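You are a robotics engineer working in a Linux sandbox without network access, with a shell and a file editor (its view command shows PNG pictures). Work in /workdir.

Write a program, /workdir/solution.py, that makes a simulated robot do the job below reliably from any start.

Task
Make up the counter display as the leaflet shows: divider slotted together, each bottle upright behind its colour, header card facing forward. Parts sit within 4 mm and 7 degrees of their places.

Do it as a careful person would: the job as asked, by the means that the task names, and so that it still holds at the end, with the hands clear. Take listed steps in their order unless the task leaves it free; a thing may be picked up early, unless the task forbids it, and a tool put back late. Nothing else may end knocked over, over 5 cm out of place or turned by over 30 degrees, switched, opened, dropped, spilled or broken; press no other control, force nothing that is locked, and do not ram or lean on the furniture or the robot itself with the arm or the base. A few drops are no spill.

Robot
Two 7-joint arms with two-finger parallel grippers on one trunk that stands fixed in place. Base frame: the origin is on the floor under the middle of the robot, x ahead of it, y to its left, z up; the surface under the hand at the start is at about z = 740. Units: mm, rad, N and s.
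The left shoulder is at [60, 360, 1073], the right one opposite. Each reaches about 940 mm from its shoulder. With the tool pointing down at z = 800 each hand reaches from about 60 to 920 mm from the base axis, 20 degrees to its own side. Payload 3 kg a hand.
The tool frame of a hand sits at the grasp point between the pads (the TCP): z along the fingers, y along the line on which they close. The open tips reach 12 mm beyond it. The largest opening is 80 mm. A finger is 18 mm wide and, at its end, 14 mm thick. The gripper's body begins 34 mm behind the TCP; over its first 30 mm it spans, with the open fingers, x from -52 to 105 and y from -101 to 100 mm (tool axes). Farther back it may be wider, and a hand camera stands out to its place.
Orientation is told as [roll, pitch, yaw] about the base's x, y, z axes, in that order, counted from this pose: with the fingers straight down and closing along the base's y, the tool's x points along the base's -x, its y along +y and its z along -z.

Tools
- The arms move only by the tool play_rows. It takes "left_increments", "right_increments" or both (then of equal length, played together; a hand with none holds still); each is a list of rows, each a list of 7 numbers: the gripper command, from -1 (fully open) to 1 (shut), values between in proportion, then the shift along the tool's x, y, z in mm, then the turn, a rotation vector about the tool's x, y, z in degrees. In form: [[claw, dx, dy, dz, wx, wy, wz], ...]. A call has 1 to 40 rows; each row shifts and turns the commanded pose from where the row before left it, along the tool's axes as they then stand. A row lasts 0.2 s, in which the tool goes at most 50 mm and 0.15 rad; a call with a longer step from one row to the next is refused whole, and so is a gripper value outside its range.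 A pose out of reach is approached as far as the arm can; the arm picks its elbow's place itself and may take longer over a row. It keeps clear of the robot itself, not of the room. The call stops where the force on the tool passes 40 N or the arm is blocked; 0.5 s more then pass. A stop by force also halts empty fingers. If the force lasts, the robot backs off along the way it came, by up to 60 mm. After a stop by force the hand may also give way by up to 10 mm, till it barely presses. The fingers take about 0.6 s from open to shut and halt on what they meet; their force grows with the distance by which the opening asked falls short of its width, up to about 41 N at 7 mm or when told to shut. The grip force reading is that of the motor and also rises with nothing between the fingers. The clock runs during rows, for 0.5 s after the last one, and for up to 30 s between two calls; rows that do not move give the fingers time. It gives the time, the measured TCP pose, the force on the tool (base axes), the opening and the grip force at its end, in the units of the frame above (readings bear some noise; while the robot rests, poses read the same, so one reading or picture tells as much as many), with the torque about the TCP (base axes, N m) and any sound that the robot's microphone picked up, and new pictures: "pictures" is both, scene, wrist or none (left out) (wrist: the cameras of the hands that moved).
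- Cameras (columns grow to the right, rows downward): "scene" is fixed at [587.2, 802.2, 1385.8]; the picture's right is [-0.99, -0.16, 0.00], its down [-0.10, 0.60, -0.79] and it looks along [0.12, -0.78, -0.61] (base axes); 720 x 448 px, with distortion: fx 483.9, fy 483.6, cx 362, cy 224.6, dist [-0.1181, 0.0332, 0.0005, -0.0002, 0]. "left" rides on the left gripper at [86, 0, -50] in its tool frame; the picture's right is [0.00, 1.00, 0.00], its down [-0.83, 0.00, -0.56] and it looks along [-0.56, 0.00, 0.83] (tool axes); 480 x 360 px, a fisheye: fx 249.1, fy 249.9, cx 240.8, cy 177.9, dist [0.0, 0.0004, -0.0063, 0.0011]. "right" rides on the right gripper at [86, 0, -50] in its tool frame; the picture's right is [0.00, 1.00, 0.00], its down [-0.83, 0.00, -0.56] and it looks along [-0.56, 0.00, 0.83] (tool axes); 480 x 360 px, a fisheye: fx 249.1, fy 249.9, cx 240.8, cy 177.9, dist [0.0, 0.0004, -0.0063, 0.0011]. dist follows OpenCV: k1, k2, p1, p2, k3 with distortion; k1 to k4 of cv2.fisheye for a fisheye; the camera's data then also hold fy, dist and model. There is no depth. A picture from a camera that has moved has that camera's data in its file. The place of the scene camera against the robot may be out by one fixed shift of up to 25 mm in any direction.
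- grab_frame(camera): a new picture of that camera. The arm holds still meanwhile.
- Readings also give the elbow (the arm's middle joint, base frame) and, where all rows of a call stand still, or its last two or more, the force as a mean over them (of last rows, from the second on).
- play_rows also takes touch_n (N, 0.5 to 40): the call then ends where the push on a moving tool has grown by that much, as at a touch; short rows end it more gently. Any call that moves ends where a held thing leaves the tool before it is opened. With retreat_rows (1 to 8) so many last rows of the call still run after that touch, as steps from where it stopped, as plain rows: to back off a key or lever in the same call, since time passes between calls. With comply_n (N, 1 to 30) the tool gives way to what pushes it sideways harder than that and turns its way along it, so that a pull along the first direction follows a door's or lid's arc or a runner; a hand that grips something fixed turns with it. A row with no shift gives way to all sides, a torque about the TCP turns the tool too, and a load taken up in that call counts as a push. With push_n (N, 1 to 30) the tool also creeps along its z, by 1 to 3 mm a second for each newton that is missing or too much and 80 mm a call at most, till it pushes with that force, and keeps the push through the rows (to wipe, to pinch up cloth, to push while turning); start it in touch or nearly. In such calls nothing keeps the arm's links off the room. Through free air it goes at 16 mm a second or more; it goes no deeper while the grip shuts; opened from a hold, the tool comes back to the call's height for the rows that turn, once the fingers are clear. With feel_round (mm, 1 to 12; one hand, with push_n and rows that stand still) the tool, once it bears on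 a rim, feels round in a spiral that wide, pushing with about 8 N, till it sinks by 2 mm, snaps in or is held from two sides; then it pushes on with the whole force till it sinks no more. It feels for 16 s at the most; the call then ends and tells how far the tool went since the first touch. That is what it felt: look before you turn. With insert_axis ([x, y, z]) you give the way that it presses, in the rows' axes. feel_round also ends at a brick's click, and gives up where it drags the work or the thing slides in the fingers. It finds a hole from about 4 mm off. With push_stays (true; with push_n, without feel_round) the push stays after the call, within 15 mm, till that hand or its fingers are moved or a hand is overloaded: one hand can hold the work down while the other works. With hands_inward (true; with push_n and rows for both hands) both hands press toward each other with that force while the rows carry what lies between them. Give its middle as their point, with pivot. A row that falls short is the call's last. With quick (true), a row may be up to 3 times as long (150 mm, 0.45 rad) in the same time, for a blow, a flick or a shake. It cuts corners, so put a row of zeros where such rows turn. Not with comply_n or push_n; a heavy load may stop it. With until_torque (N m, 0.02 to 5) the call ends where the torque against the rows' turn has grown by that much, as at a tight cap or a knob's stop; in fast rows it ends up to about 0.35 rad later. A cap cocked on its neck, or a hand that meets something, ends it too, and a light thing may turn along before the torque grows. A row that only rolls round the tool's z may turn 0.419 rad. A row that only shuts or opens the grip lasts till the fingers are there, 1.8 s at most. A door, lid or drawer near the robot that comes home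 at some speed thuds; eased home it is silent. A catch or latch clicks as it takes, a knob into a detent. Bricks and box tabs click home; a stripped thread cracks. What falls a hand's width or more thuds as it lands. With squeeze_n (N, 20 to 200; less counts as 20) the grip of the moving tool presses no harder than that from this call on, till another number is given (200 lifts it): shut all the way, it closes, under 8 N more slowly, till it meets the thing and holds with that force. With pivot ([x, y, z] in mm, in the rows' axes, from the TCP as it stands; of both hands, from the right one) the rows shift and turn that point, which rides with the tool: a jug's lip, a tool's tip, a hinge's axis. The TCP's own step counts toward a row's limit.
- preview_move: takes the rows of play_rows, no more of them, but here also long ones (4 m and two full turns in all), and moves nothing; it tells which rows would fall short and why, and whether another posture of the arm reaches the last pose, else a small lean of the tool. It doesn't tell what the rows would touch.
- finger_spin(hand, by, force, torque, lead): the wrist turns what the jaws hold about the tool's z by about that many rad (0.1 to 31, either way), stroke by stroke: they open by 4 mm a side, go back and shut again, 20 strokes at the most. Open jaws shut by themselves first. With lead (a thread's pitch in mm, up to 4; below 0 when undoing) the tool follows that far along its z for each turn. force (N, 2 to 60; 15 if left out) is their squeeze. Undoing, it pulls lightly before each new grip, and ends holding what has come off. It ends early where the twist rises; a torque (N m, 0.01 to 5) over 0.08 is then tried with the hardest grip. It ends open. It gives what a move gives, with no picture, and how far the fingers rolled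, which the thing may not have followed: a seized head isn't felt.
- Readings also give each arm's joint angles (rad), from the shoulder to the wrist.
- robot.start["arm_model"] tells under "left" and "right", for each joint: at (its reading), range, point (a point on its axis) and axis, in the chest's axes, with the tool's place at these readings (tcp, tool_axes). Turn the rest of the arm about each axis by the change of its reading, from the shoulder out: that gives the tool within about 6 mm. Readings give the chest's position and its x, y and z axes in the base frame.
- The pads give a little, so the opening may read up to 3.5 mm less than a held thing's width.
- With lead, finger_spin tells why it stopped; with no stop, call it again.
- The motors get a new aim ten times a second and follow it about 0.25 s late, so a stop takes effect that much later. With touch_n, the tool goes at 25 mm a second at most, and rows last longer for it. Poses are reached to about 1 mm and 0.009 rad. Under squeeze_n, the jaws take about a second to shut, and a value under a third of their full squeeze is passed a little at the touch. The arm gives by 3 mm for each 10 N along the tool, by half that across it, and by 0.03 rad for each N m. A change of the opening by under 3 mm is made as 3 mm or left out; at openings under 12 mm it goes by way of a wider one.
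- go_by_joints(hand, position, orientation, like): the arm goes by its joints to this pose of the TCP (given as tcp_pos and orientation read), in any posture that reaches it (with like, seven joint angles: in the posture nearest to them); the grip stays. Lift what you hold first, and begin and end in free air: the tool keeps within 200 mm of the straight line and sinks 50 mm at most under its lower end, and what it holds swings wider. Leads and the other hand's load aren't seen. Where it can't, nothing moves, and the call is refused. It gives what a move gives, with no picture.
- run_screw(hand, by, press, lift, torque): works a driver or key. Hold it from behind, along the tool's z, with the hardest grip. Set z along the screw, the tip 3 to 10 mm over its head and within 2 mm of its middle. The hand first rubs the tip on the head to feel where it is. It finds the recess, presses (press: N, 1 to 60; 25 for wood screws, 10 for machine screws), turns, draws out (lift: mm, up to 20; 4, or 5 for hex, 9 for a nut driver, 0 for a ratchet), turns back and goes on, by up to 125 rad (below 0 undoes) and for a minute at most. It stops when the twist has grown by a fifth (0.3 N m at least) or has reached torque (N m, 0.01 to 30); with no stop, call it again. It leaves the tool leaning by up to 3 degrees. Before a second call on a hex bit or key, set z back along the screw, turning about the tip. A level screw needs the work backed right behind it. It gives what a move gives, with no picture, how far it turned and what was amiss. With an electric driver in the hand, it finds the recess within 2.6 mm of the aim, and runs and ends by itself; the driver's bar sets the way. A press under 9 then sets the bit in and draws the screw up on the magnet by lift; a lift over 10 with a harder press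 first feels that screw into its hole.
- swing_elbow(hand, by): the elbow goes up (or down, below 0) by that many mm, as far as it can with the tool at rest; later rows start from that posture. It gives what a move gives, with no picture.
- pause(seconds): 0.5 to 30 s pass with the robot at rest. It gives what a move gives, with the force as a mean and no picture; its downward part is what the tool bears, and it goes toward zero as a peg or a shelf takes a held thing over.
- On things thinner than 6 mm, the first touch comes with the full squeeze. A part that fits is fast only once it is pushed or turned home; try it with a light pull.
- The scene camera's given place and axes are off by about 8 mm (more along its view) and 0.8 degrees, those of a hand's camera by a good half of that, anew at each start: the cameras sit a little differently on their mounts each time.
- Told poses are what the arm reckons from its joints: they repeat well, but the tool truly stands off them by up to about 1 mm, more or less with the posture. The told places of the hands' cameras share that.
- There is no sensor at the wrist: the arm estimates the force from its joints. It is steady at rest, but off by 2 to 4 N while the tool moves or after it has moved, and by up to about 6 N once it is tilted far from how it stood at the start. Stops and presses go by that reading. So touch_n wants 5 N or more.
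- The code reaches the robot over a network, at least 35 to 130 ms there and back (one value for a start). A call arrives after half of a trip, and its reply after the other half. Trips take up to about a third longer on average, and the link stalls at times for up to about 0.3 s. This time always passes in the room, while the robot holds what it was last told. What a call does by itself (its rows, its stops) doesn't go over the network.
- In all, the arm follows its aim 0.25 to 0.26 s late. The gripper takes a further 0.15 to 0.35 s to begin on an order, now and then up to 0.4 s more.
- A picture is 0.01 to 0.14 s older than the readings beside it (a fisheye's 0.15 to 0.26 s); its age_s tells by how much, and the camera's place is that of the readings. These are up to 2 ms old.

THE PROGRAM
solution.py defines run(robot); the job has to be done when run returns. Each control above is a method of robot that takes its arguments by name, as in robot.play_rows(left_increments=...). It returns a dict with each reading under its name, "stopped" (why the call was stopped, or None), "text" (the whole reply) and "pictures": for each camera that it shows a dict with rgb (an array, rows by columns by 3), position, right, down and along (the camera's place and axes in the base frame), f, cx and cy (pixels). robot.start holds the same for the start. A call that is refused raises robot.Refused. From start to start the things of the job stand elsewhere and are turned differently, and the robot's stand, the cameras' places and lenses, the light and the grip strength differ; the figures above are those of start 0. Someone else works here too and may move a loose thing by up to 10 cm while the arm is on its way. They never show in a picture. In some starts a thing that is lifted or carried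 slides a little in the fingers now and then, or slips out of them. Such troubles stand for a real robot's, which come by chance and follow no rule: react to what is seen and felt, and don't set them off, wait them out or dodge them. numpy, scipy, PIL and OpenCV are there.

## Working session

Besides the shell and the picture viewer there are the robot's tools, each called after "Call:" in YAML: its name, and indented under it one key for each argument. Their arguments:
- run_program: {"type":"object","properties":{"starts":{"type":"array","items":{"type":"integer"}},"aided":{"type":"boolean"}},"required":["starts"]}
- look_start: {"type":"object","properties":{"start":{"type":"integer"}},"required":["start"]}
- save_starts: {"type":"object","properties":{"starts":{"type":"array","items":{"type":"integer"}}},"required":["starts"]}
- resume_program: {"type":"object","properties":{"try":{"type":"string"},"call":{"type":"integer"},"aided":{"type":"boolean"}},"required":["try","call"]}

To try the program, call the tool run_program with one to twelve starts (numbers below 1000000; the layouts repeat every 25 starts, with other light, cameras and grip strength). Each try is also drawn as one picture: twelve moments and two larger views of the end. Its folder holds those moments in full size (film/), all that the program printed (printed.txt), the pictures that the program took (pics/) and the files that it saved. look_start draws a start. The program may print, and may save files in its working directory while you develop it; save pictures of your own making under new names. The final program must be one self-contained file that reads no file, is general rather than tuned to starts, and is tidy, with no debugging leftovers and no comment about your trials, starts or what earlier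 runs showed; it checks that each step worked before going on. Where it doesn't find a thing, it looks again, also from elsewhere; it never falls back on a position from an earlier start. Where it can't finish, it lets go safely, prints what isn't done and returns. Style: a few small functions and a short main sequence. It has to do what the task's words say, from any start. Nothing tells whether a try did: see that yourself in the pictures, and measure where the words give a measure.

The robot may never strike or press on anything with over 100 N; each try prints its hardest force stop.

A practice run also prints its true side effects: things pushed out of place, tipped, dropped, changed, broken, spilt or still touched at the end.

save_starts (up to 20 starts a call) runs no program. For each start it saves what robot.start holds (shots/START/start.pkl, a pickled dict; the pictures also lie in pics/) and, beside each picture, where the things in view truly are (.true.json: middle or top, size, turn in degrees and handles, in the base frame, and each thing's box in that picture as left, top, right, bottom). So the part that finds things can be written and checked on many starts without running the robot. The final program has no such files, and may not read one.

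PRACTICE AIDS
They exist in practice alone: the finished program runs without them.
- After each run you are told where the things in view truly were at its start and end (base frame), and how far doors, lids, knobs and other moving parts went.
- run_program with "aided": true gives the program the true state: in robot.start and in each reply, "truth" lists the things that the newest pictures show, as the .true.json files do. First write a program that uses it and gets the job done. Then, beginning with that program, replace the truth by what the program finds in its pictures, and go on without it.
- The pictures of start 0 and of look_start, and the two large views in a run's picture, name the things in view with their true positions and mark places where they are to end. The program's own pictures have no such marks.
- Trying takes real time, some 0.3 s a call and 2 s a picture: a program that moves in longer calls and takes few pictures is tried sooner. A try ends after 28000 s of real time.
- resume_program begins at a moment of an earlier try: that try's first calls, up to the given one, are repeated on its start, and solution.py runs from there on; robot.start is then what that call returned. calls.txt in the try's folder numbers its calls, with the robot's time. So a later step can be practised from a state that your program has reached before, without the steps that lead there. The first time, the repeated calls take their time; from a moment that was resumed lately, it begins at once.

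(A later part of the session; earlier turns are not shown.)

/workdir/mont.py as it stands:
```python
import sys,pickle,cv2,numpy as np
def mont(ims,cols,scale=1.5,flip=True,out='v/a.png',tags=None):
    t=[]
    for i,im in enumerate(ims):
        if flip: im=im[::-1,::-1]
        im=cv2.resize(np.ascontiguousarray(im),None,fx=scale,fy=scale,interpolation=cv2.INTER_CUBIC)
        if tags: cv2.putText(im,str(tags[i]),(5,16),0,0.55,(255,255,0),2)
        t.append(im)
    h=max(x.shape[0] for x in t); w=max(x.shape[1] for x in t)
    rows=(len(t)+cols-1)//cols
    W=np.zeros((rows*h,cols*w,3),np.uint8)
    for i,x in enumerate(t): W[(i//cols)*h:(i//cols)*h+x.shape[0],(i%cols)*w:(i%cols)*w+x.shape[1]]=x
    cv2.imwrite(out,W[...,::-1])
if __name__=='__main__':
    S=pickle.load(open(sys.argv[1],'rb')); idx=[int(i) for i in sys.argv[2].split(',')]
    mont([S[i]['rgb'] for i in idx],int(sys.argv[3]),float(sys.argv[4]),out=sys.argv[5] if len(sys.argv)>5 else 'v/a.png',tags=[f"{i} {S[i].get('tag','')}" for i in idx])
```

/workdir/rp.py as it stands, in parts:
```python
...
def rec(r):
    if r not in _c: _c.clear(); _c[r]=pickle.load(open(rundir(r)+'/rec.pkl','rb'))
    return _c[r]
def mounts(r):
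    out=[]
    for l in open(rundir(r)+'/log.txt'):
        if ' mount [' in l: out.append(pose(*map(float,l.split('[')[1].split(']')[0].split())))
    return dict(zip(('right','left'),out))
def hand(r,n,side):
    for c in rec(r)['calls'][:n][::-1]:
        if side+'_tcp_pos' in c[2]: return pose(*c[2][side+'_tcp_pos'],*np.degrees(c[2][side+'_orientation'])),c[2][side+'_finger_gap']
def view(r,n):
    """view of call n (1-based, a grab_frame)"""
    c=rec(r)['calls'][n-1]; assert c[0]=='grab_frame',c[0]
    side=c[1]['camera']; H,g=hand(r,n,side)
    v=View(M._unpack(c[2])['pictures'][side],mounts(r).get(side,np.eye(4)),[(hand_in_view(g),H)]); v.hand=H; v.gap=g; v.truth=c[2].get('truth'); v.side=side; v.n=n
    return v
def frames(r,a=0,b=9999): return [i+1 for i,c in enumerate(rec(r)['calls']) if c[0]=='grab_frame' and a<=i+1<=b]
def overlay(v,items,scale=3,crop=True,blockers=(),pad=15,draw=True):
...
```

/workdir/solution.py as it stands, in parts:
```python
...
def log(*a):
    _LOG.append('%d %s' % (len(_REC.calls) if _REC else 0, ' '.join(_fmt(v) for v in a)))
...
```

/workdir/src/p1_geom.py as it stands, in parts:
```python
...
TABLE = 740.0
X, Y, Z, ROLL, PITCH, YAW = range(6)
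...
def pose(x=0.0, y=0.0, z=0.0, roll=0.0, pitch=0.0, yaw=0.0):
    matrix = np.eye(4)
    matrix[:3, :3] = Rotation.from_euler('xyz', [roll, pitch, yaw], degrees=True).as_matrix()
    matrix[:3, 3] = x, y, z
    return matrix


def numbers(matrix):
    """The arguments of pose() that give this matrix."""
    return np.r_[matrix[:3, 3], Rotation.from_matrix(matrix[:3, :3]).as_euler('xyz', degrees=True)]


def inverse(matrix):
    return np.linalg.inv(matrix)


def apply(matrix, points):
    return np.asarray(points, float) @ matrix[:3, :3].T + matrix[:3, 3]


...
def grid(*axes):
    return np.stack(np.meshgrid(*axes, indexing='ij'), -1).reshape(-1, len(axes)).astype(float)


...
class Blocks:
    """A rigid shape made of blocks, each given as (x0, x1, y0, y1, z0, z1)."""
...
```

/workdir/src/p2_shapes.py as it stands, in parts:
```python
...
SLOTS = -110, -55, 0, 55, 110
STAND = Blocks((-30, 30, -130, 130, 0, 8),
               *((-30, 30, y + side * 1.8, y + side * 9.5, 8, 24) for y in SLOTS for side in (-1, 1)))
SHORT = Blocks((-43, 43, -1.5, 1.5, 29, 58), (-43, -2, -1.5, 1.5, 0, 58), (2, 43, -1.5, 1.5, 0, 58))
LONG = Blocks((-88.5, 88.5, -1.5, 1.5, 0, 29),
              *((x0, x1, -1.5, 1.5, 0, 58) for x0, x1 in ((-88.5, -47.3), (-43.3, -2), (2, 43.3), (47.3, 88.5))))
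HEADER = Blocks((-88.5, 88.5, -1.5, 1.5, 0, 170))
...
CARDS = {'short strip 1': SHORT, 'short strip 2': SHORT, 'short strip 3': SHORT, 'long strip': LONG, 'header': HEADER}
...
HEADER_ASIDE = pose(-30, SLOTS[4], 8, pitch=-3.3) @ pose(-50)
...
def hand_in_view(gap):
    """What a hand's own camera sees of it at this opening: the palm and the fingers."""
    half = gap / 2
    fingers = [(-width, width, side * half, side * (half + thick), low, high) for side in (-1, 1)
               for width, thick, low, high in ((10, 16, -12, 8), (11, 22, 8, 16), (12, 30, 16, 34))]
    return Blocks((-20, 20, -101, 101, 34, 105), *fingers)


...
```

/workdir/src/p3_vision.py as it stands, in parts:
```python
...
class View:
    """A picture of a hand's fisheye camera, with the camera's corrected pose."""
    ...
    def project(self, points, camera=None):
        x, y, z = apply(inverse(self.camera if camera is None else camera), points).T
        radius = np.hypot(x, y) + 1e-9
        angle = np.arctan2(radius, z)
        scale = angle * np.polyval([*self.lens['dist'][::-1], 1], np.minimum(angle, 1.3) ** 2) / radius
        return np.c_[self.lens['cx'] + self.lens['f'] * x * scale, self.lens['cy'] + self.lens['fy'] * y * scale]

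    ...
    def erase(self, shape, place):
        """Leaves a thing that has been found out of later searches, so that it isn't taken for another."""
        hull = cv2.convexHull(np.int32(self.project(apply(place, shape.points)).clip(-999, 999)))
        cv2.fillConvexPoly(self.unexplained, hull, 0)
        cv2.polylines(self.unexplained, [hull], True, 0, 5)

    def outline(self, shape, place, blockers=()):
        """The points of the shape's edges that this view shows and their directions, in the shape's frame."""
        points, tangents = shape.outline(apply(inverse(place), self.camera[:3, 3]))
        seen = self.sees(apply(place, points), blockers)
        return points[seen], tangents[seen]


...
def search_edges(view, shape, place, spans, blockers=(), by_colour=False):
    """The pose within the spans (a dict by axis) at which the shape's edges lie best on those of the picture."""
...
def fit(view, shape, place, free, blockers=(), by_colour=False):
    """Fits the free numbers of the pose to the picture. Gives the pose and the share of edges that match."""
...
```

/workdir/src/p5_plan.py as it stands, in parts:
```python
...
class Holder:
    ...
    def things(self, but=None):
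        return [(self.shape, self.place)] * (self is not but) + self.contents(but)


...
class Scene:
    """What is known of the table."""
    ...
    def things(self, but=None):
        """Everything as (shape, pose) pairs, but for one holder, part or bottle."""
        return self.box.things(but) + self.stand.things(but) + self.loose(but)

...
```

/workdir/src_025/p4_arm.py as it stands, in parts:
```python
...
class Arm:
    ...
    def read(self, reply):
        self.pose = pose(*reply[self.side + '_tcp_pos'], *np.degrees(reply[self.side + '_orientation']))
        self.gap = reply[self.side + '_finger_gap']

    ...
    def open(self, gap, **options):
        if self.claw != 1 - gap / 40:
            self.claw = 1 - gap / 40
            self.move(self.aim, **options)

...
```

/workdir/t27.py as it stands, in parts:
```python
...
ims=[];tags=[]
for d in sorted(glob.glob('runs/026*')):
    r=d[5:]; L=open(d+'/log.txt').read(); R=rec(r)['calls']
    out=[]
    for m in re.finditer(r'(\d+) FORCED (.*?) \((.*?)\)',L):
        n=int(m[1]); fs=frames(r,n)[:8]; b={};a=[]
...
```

```bash
cd /workdir && cat > mk5.py <<'E'
# dataset of fallen cards from run 026
from rp import *
import re
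D=[]
for d in sorted(glob.glob('runs/026*')):
    r=d[5:]; L=open(d+'/log.txt').read(); R=rec(r)['calls']; gone=[]; fallen=[]
    def last(pat,n):
        m=[m for m in re.finditer(pat,L) if int(m[1])<=n][-1]; a=np.array(m[2].split(),float); return pose(*a[:2],740,yaw=a[-1])
    for m in re.finditer(r'(\d+) FORCED (.*?) \((.*?)\)',L):
        n=int(m[1]); fs=frames(r,n)[:8]; name=m[2]; gone.append(name)
        old=[t for k in frames(r,0,n)[-14:] for t in R[k-1][2].get('truth') or []]
        key={'l':'long','s':'short','h':'header'}[name[0]]
        new={tuple(t['centre']):t for k in fs for t in R[k-1][2].get('truth') or []}
        c=[t for t in new.values() if key in t['name'] and all(np.linalg.norm(np.subtract(t['centre'],o['centre']))>4 for o in old if key in o['name'])]
        V=[(v.lens,v.told,v.camera,v.hand,v.gap) for v in (view(r,k) for k in fs)]
        parts={k:pose(0,y,8) for k,y in zip(CARDS,SLOTS) if k not in gone}
        if 'header' in parts: parts['header']=HEADER_ASIDE@pose(roll=-2)
        D.append(dict(r=r,n=n,name=name,V=V,tcp=np.array(m[3].split(),float),stand=last(r'(\d+) (?:confirm|search) stand \[(.*?)\]',n),box=last(r'(\d+) (?:confirm box|mount \[.*?\] box) \[(.*?)\]',n),parts=parts,truth=c,all=list(new.values()),earlier=len(gone)-1))
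pickle.dump(D,open('fallen.pkl','wb')); print(len(D))
E
python mk5.py; cat > f1.py <<'E'
from rp import *
import time
from scipy.ndimage import gaussian_filter
def load(d):
    vs=[View(p,inverse(t)@c,[(hand_in_view(g),H)]) for p,t,c,H,g in d['V']]
    sc=Scene(); sc.box.place=d['box']; sc.stand.place=d['stand']; sc.stand.parts=dict(d['parts'])
    return vs,sc
def cues(view,things,colours):
    """per pixel: card colour, card colour that no known thing explains, edges that none explains"""
    colour=sum(view.masks[c] for c in colours)
    g=np.log(view.smooth+12)
    e=np.sqrt((cv2.Sobel(g,-1,1,0)**2+cv2.Sobel(g,-1,0,1)**2).sum(2))/8
    e=e/(e+0.08)
    e=np.maximum(e-cv2.blur(e,(9,9)),0)*4
    known=np.ones_like(e)
    for sh,pl in things:
        for u in view.project(apply(pl,view.outline(sh,pl)[0])): cv2.circle(known,tuple(np.int32(np.rint(u)).tolist()),2,0.3,-1)
    return np.dstack([colour,colour*view.unexplained,np.minimum(e,1)*known]).astype(np.float32)
def volume(views,things,centre,colours,step=3,half=190,top=125):
    xs,ys,zs=np.arange(-half,half,step)+centre[0],np.arange(-half,half,step)+centre[1],np.arange(-1.5,top,step)+TABLE
    pts=grid(xs,ys,zs); tot=0; cnt=0
    for v in views:
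        px=v.project(pts).reshape(len(xs),-1,2).astype(np.float32)
        img=np.dstack([cues(v,things,colours),np.ones(v.warmth.shape,np.float32)])
        for sh,pl in v.blockers:
            for lo,hi in zip(sh.low,sh.high):
                b=Blocks(np.c_[lo,hi].ravel())
                P=apply(pl,b.points); P=P[apply(inverse(v.camera),P)[:,2]>5]
                cv2.fillConvexPoly(img,cv2.convexHull(np.int32(v.project(P).clip(-999,999))),(0,0,0,0))
        tot=tot+cv2.remap(img,px[...,0],px[...,1],cv2.INTER_LINEAR)
    V=(tot[...,:3]/np.maximum(tot[...,3:],2)).reshape(len(xs),len(ys),len(zs),3)
    return V,np.array([xs[0],ys[0],zs[0]]),step
def search_card(shape,V,origin,step,W=(1,1,1.5,1),N=24000,seed=0):
    rng=np.random.default_rng(seed)
    a,b=shape.half_length,shape.high[:,2].max()/2
    def rect(a,b,n): 
        t=np.linspace(-1,1,n+1)[:-1]+1/n
        return np.r_[grid(t*a,[0],[-b,b]),grid([-a,a],[0],t*b)]
    face=np.r_[rect(a-4,b-4,4),rect(a/2,b/2,2)]; edge=rect(a,b,6); out=rect(a+7,b+7,4)
    B,Nw,E=V[...,0]**3,V[...,1]*V[...,0]**2,V[...,2]
    F=W[0]*B+W[1]*Nw; F[:,:,0]-=1; 
    p=gaussian_filter(Nw,4).ravel().astype(float)**1; idx=rng.choice(len(p),N,p=p/p.sum())
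    c=np.transpose(np.unravel_index(idx,B.shape))*step+rng.normal(0,a/3,(N,3))*(1,1,0.2)
    R=Rotation.random(N,random_state=rng)
    dims=np.array(B.shape)
    def score(c,R,vols):
        M=R.as_matrix().astype(np.float32); s=0
        for pts,vol in zip((face,edge,out),vols):
            q=(pts.astype(np.float32)@M.transpose(0,2,1)+c[:,None].astype(np.float32))/step
            i=np.clip(np.rint(q).astype(np.int32),0,dims-1)
            s=s+vol[i[...,0],i[...,1],i[...,2]].mean(1)
        return s
    for sigma,noise,keep,its in((2.5,12,N,3),(2,9,N//3,8),(1.2,5,N//10,20),(0.6,2.5,N//40,30),(0.4,1.2,N//200,40)):
        vols=[gaussian_filter(x,sigma) for x in (F,W[2]*E*(1+sigma/2),-W[3]*Nw)]
        s=score(c,R,vols); k=np.argsort(-s)[:keep]; c,R,s=c[k],R[k],s[k]
        for _ in range(its):
            m=noise*rng.random((keep,1))
            c2=c+m*rng.normal(size=(keep,3))*0.7; R2=R*Rotation.from_rotvec(m*rng.normal(size=(keep,3))/(b,a,a))
            s2=score(c2,R2,vols); u=s2>s
            c=np.where(u[:,None],c2,c); R=Rotation.from_quat(np.where(u[:,None],R2.as_quat(),R.as_quat())); s=np.maximum(s,s2)
    k=s.argmax(); P=np.eye(4); P[:3,:3]=R[k].as_matrix(); P[:3,3]=c[k]+origin
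    return P@pose(z=-b),s[k]
if __name__=='__main__':
    D=pickle.load(open('fallen.pkl','rb')); ims=[];tags=[]
    sel=[d for d in D if d['truth'] and d['name']!='header'][int(sys.argv[1])::2]
    for d in sel:
        vs,sc=load(d); shape=CARDS[d['name']]; t=time.time(); things=sc.things(); erase(vs,things)
        V,o,st=volume(vs,things,d['tcp'],['brown']); t1=time.time()
        P,s=search_card(shape,V,o,st); c=apply(P,(0,0,29))
        T=min((t for t in d['all'] if ('long' if shape is LONG else 'short') in t['name']),key=lambda t:np.linalg.norm(c-t['centre']))
        tl=np.degrees(np.arccos(abs(P[2,2])))
        print(d['r'][9:],d['name'][0],d['earlier'],'true',[(int(t['centre'][2]-740),t['tilt']) for t in d['truth'][:1]],'err %.0f'%np.linalg.norm(c-T['centre']),'tilt %.0f/%d'%(tl,T['tilt']),'s %.2f'%s,'%.0f+%.0fs'%(t1-t,time.time()-t1),flush=True)
E
export OMP_NUM_THREADS=1; python f1.py 0 > o0.txt 2>&1 & python f1.py 1 > o1.txt 2>&1; wait; cat o0.txt o1.txt
```

```text
52
0 l 0 true [(27, 46)] err 3 tilt 46/46 s 2.65 1+1s
1 s 2 true [(25, 90)] err 2 tilt 89/90 s 2.02 0+1s
13 l 0 true [(63, 95)] err 2 tilt 84/95 s 2.32 0+1s
16 l 0 true [(29, 1)] err 2 tilt 5/1 s 1.89 0+1s
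16 s 2 true [(32, 76)] err 120 tilt 2/2 s 2.44 0+1s
18 l 0 true [(31, 77)] err 2 tilt 76/77 s 2.55 0+1s
18 s 2 true [(5, 90)] err 58 tilt 77/3 s 2.75 0+1s
2 l 0 true [(35, 87)] err 8 tilt 89/87 s 1.60 0+1s
2 s 2 true [(16, 90)] err 2 tilt 88/90 s 2.54 0+1s
22 l 0 true [(25, 90)] err 2 tilt 89/90 s 2.89 0+1s
22 s 2 true [(25, 90)] err 75 tilt 86/0 s 2.84 0+1s
23 s 2 true [(19, 102)] err 1 tilt 79/102 s 2.63 0+1s
4 s 1 true [(29, 1)] err 69 tilt 87/1 s 2.90 0+1s
4 s 3 true [(7, 80)] err 2 tilt 82/80 s 2.47 0+1s
5 s 1 true [(29, 0)] err 92 tilt 49/0 s 2.62 0+1s
6 l 0 true [(29, 48)] err 306 tilt 66/48 s 2.13 0+1s
6 s 2 true [(25, 90)] err 81 tilt 51/3 s 2.41 0+1s
9 s 1 true [(4, 87)] err 2 tilt 86/87 s 2.90 1+1s
1 s 1 true [(32, 76)] err 73 tilt 2/0 s 1.91 1+1s
1 s 3 true [(5, 90)] err 146 tilt 2/90 s 2.05 0+1s
13 s 1 true [(47, 90)] err 70 tilt 85/0 s 2.31 0+1s
16 s 1 true [(57, 35)] err 112 tilt 3/0 s 2.03 0+1s
16 s 3 true [(25, 90)] err 104 tilt 5/90 s 2.44 0+1s
18 s 1 true [(1, 90)] err 1 tilt 90/90 s 3.24 0+1s
18 s 3 true [(8, 90)] err 177 tilt 88/90 s 2.96 0+1s
2 s 1 true [(16, 90)] err 124 tilt 89/90 s 2.29 0+1s
2 s 3 true [(1, 90)] err 3 tilt 88/90 s 3.00 0+1s
22 s 1 true [(32, 76)] err 77 tilt 89/0 s 2.89 1+1s
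23 s 1 true [(21, 105)] err 1 tilt 74/105 s 2.65 0+1s
4 l 0 true [(1, 90)] err 1 tilt 90/90 s 2.96 0+1s
4 s 2 true [(32, 1)] err 55 tilt 90/1 s 2.75 0+1s
5 l 0 true [(27, 47)] err 5 tilt 48/47 s 2.13 0+1s
5 s 2 true [(5, 90)] err 97 tilt 50/0 s 2.41 0+1s
6 s 1 true [(29, 12)] err 81 tilt 48/2 s 2.42 0+1s
9 l 0 true [(1, 90)] err 4 tilt 87/90 s 2.82 0+1s
9 s 3 true [(22, 63)] err 3 tilt 87/87 s 2.88 0+1s
```

```bash
cd /workdir && cat > f2.py <<'E'
from f1 import *
D=pickle.load(open('fallen.pkl','rb')); ims=[];tags=[]; found={}
for d in D:
    if not d['truth']: continue
    vs,sc=load(d); shape=CARDS[d['name']]; things=sc.things()+found.setdefault(d['r'],[]); erase(vs,things)
    V,o,st=volume(vs,things,d['tcp'],['brown','orange','white'] if shape is HEADER else ['brown'],half=250 if shape is HEADER else 190,top=190 if shape is HEADER else 125)
    P,s=search_card(shape,V,o,st); c=apply(P,(0,0,shape.high[:,2].max()/2))
    T=min(d['truth'],key=lambda t:np.linalg.norm(c-t['centre'])); err=np.linalg.norm(c-T['centre'])
    found[d['r']].append((shape,P))
    print(d['r'][9:],d['name'][0],d['earlier'],(int(T['centre'][2]-740),T['tilt']),'e%.0f'%err,'s%.1f'%s,end=' | ')
    if err>7:
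        v=min(vs,key=lambda v:np.linalg.norm(v.project(np.array([T['centre']]))-(240,200))+0.5*np.linalg.norm(v.camera[:3,3]-T['centre']))
        im=overlay(v,[(shape,P),(STAND,sc.stand.place),(Blocks((-2,2,-2,2,-2,2)),pose(*T['centre']))],1.5,False); u=(v.project(np.array([T['centre']]))[0]*1.5).astype(int).clip((140,140),(580,400))
        ims.append(im[u[1]-140:u[1]+140,u[0]-140:u[0]+140]); tags.append(d['r'][9:]+d['name'][0]+str(d['earlier']))
mont(ims,5,1,True,'v/a.png',tags)
E
python f2.py
```

```text
0 l 0 (27, 46) e3 s2.6 | 0 h 2 (53, 66) e5 s2.3 | 1 s 1 (32, 76) e147 s1.9 | 1 s 2 (25, 90) e147 s2.0 | 1 s 3 (5, 90) e174 s1.7 | 1 h 4 (64, 88) e294 s1.9 | 13 l 0 (63, 95) e2 s2.3 | 13 s 1 (47, 90) e146 s0.9 | 13 h 2 (59, 59) e11 s2.4 | 16 l 0 (29, 1) e2 s1.9 | 16 s 1 (57, 35) e6 s1.5 | 16 s 2 (32, 76) e3 s1.9 | 16 s 3 (25, 90) e2 s2.0 | 16 h 4 (1, 90) e212 s2.2 | 18 l 0 (31, 77) e2 s2.5 | 18 s 1 (1, 90) e0 s3.3 | 18 s 2 (5, 90) e150 s1.0 | 18 s 3 (8, 90) e239 s1.9 | 18 h 4 (41, 62) e5 s2.6 | 2 l 0 (35, 87) e8 s1.6 | 2 s 1 (16, 90) e125 s1.4 | 2 s 2 (16, 90) e1 s2.6 | 2 s 3 (1, 90) e2 s3.0 | 2 h 4 (45, 113) e200 s2.1 | 22 l 0 (25, 90) e2 s2.9 | 22 s 1 (32, 76) e4 s1.8 | 22 s 2 (33, 0) e288 s1.6 | 22 h 3 (41, 90) e4 s2.9 | 23 s 1 (21, 105) e1 s2.6 | 23 s 2 (34, 71) e141 s2.3 | 23 h 3 (38, 116) e154 s2.2 | 4 l 0 (1, 90) e1 s3.0 | 4 s 1 (29, 1) e3 s1.4 | 4 s 2 (32, 1) e4 s1.5 | 4 s 3 (7, 80) e2 s2.2 | 4 h 4 (6, 93) e2 s2.9 | 5 l 0 (27, 47) e5 s2.1 | 5 s 1 (29, 0) e4 s1.9 | 5 s 2 (5, 90) e139 s1.3 | 5 h 3 (43, 71) e283 s2.4 | 6 l 0 (29, 48) e306 s2.1 | 6 s 1 (29, 12) e144 s2.4 | 6 s 2 (25, 90) e3 s1.9 | 6 h 3 (53, 71) e5 s2.3 | 9 l 0 (1, 90) e4 s2.8 | 9 s 1 (4, 87) e2 s2.7 | 9 s 3 (22, 63) e3 s2.2 | 9 h 4 (99, 10) e21 s1.9 | 
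```

View /workdir/v/a.png

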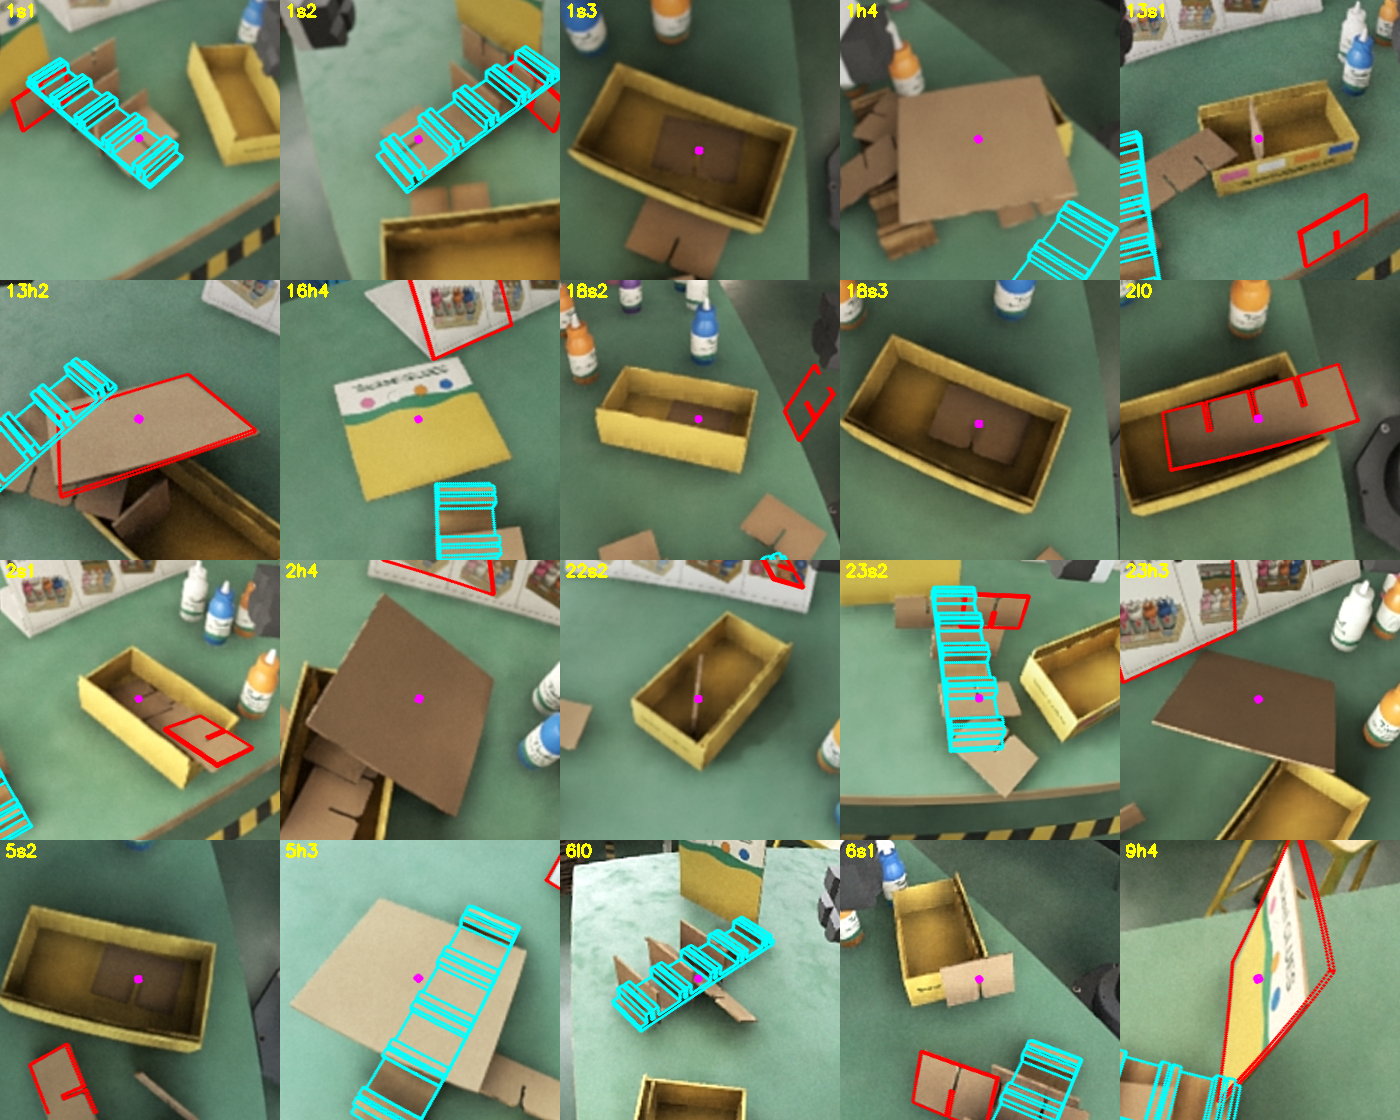

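```bash
cd /workdir && for r in runs/025*; do grep -h 'from side' $r/log.txt | head -1 | awk -v r=$r '{print r, $4,$5,$9,$10}'; done; python - <<'E'
from rp import *
import re
for d in sorted(glob.glob('runs/025*')):
    r=d[5:]; out=[]
    for l in [l for l in open(d+'/log.txt') if 'from side' in l]:
        n=int(l.split()[0]); n=frames(r,0,n)[-1]; v=view(r,n); H,g=hand(r,n,'left')
        ih=pose(*map(float,re.findall(r'\[(.*?)\]',l)[1].split())); sh={-5:LONG,-2:SHORT}.get(int(ih[0,3]/10),HEADER if ih[2,3]<-100 else SHORT)
        v.blockers.append((hand_in_view(g),H))
        p,q=fit(v,sh,search_edges(v,sh,H@ih,{X:10,Z:14,PITCH:3}),(X,Z,PITCH)); e=numbers(inverse(H@ih)@p)
        out.append('%.1f,%.1f,%.1f'%(e[0],e[2],e[4]))
    print(r[9:],*out)
E
```

```text
runs/025_start10 [3.6 0.8 1.3] 0.98
runs/025_start11 [-2.6 1.4 -0.3] 0.98
runs/025_start12 [0.8 -1.1 -0.3] 0.98
runs/025_start14 [-0.5 0.9 0.4] 0.96
runs/025_start15 [-1.3 1.8 0.4] 0.96
runs/025_start17 [0.7 8.1 0.5] 0.93
runs/025_start18 [-1.4 1.6 0.3] 0.98
runs/025_start19 [2.0 0.7 0.5] 0.97
runs/025_start20 [1.7 6.0 -0.7] 0.92
runs/025_start21 [-4.6 2.9 -0.4] 0.97
runs/025_start23 [2.2 -0.5 -0.8] 0.96
runs/025_start8 [0.9 2.3 0.2] 0.95
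10 -1.8,0.7,0.7 -0.5,2.0,-1.5 -1.8,0.6,1.2 -2.1,1.1,1.8 -0.9,-3.0,-0.6 -3.5,-0.1,0.0
11 -2.1,3.2,1.3 -2.7,2.3,0.5 -2.6,2.2,0.9 -2.1,1.6,-0.5 -3.1,0.9,0.4 8.0,3.0,-2.9
12 -1.5,1.9,0.7 -2.1,1.2,1.0 -1.7,1.3,0.5 -1.9,1.1,0.4
14 0.3,1.4,0.5 0.3,1.7,-0.6 -0.9,2.5,1.2 0.1,1.2,-0.4 -0.8,0.7,0.4
15 0.4,-0.3,-0.0 -1.0,0.3,-0.0 -0.7,1.2,0.4 -1.0,1.5,1.0 -0.0,0.2,-0.0
17 -2.7,-1.5,0.5
18 -2.0,2.9,-0.8 -4.0,3.9,0.7 -1.6,2.1,1.6 -1.6,5.0,3.2 0.9,2.0,-1.9 -3.9,4.0,0.8 -3.2,3.0,0.7 -0.8,1.8,-0.9
19 -1.5,2.7,1.0 -1.7,1.8,-0.3 -2.3,2.4,1.1 -1.7,2.3,-0.4 -1.6,1.2,0.0
20 3.5,-7.0,-1.6 5.3,-1.8,-0.0
21 -1.0,1.6,1.5 -0.7,2.2,2.5 1.9,-1.3,-1.5 -2.8,3.6,4.0 4.3,-3.5,-5.7 -12.4,6.5,0.7
23 -0.0,0.7,-0.5 -0.4,1.7,0.5 -0.8,1.8,1.1 -0.5,0.8,-0.2 -0.2,0.2,0.2
8 -2.0,1.0,1.1 -2.3,0.9,-0.0 -2.1,0.8,-0.0 -2.5,0.1,2.2 -2.2,-0.3,-0.0
```

```bash
cd /workdir && ls && wc -l src/*.py && cat build.py && cat harness.txt && cat ed.py
```

```text
ba0.py
bots.pkl
build.py
cal10.pkl
cal4.npy
cards.pkl
core.py
dev.py
e1.py
e2.py
e3.py
ed.py
ex1.py
ex2.py
ex3.py
ex4.py
ex5.py
ex6.py
f1.py
f2.py
fallen.pkl
harness.txt
lg
lib0.py
lib1.py
mk.py
mk2.py
mk3.py
mk4.py
mk5.py
mont.py
o0.txt
o1.txt
pics
rect.py
replay.py
rp.py
runs
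shots
solution.py
src
src_020
src_025
st7.pkl
st_022_start7_680.pkl
stands.pkl
start0
state.py
summ.py
sv
sv.py
t1.py
t10.py
t11.py
t12.py
t13.py
t14.py
t15.py
t16.py
t17.py
t18.py
t19.py
t2.py
t20.py
t21.py
t22.py
t23.py
t24.py
t25.py
t26.py
t27.py
t3.py
t4.py
t5.py
t6.py
t7.py
t8.py
t9.py
t_a.py
t_b.py
t_c.py
tr.py
v
x1.txt
x2.txt
xd.txt
xs.txt
  153 src/p1_geom.py
   86 src/p2_shapes.py
  240 src/p3_vision.py
  172 src/p4_arm.py
  230 src/p5_plan.py
  267 src/p6_find.py
  490 src/p7_job.py
 1638 total
import sys,glob,os
src=''.join(open(f).read() for f in sorted(glob.glob('/workdir/src/p*.py')))
rp=(f'/workdir/runs/{sys.argv[1]}/rec.pkl',int(sys.argv[2])) if len(sys.argv)>2 else None
extra=open(os.environ['X']).read() if 'X' in os.environ else ''
open('/workdir/solution.py','w').write(src+open('/workdir/harness.txt').read()+f'_REPLAY = {rp!r}\n'+extra)
compile(open('/workdir/solution.py').read(),'s','exec')

# ======== dev harness
import pickle as _pickle, traceback as _tb, time as _time
np.set_printoptions(suppress=True, linewidth=250, precision=2)
_LOG = []
_REC = None
def _fmt(a):
    if isinstance(a, (float, np.floating)): return '%.2f' % a
    if isinstance(a, np.ndarray): return '[' + ' '.join('%.1f' % v if abs(v) >= 1 or a.ndim == 1 and len(a) in (2, 3, 6) else '%.2f' % v for v in a.ravel()) + ']'
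    if isinstance(a, (list, tuple)): return '(' + ' '.join(_fmt(v) for v in a) + ')'
    return str(a)
def log(*a):
    _LOG.append('%d %s' % (len(_REC.calls) if _REC else 0, ' '.join(_fmt(v) for v in a)))
def snap(arm):
    arm.robot.grab_frame(camera=arm.side)
    log('snap')
def _pack(reply):
    r = dict(reply); r.pop('text', None) if not r.get('stopped') else None
    r['pictures'] = {k: {**p, 'rgb': cv2.imencode('.png', p['rgb'], [cv2.IMWRITE_PNG_COMPRESSION, 1])[1].tobytes()} for k, p in (r.get('pictures') or {}).items()}
    return r
def _unpack(r):
    r = dict(r)
    r['pictures'] = {k: {**p, 'rgb': cv2.imdecode(np.frombuffer(p['rgb'], np.uint8), 1)} for k, p in r['pictures'].items()}
    return r
class _End(BaseException):
    pass
class _Recorder:
    def __init__(self, robot, old=None, upto=0):
        self.robot, self.old, self.upto, self.calls = robot, old, upto, []
        self.Refused = robot.Refused if robot else type('Refused', (Exception,), {})
        self.start = _unpack(old['start']) if old else robot.start
    def __getattr__(self, name):
        def call(**kw):
            n = len(self.calls)
            if n < self.upto:
                c = self.old['calls'][n]
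                assert c[0] == name, (n, c[0], name)
                self.calls.append(c)
                reply = _unpack(c[2])
            else:
                if self.robot is None: raise _End()
                reply = getattr(self.robot, name)(**kw)
                self.calls.append((name, kw, _pack(reply)))
            if 'ound' in reply.get('text', '') and 'sound' in reply.get('text', '').lower(): log('SOUND', [l for l in reply['text'].split('\n') if 'sound' in l.lower()])
            return reply
        return call
_run = run
def run(robot):
    global _REC
    old = _pickle.load(open(_REPLAY[0], 'rb')) if _REPLAY else None
    _REC = _Recorder(robot, old, _REPLAY[1] if _REPLAY else 0)
    t0 = _time.process_time()
    try:
        _run(_REC)
    except Exception:
        log(_tb.format_exc()); print(_tb.format_exc()[-60:])
    finally:
        log('cpu', _time.process_time() - t0)
        open('log.txt', 'w').write('\n'.join(_LOG) + '\n')
        _pickle.dump({'start': _pack(_REC.start), 'calls': _REC.calls}, open('rec.pkl', 'wb'))
def sub(f,a,b,cnt=1):
    f='/workdir/src/'+f; s=open(f).read(); assert a in s,(f,a); open(f,'w').write(s.replace(a,b,cnt))
def cut(f,a,b,new):
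    f='/workdir/src/'+f; s=open(f).read(); i=s.index(a); j=s.index(b,i) if b else len(s); open(f,'w').write(s[:i]+new+s[j:])
P1,P2,P3,P4,P5,P6,P7='p1_geom.py p2_shapes.py p3_vision.py p4_arm.py p5_plan.py p6_find.py p7_job.py'.split()
```

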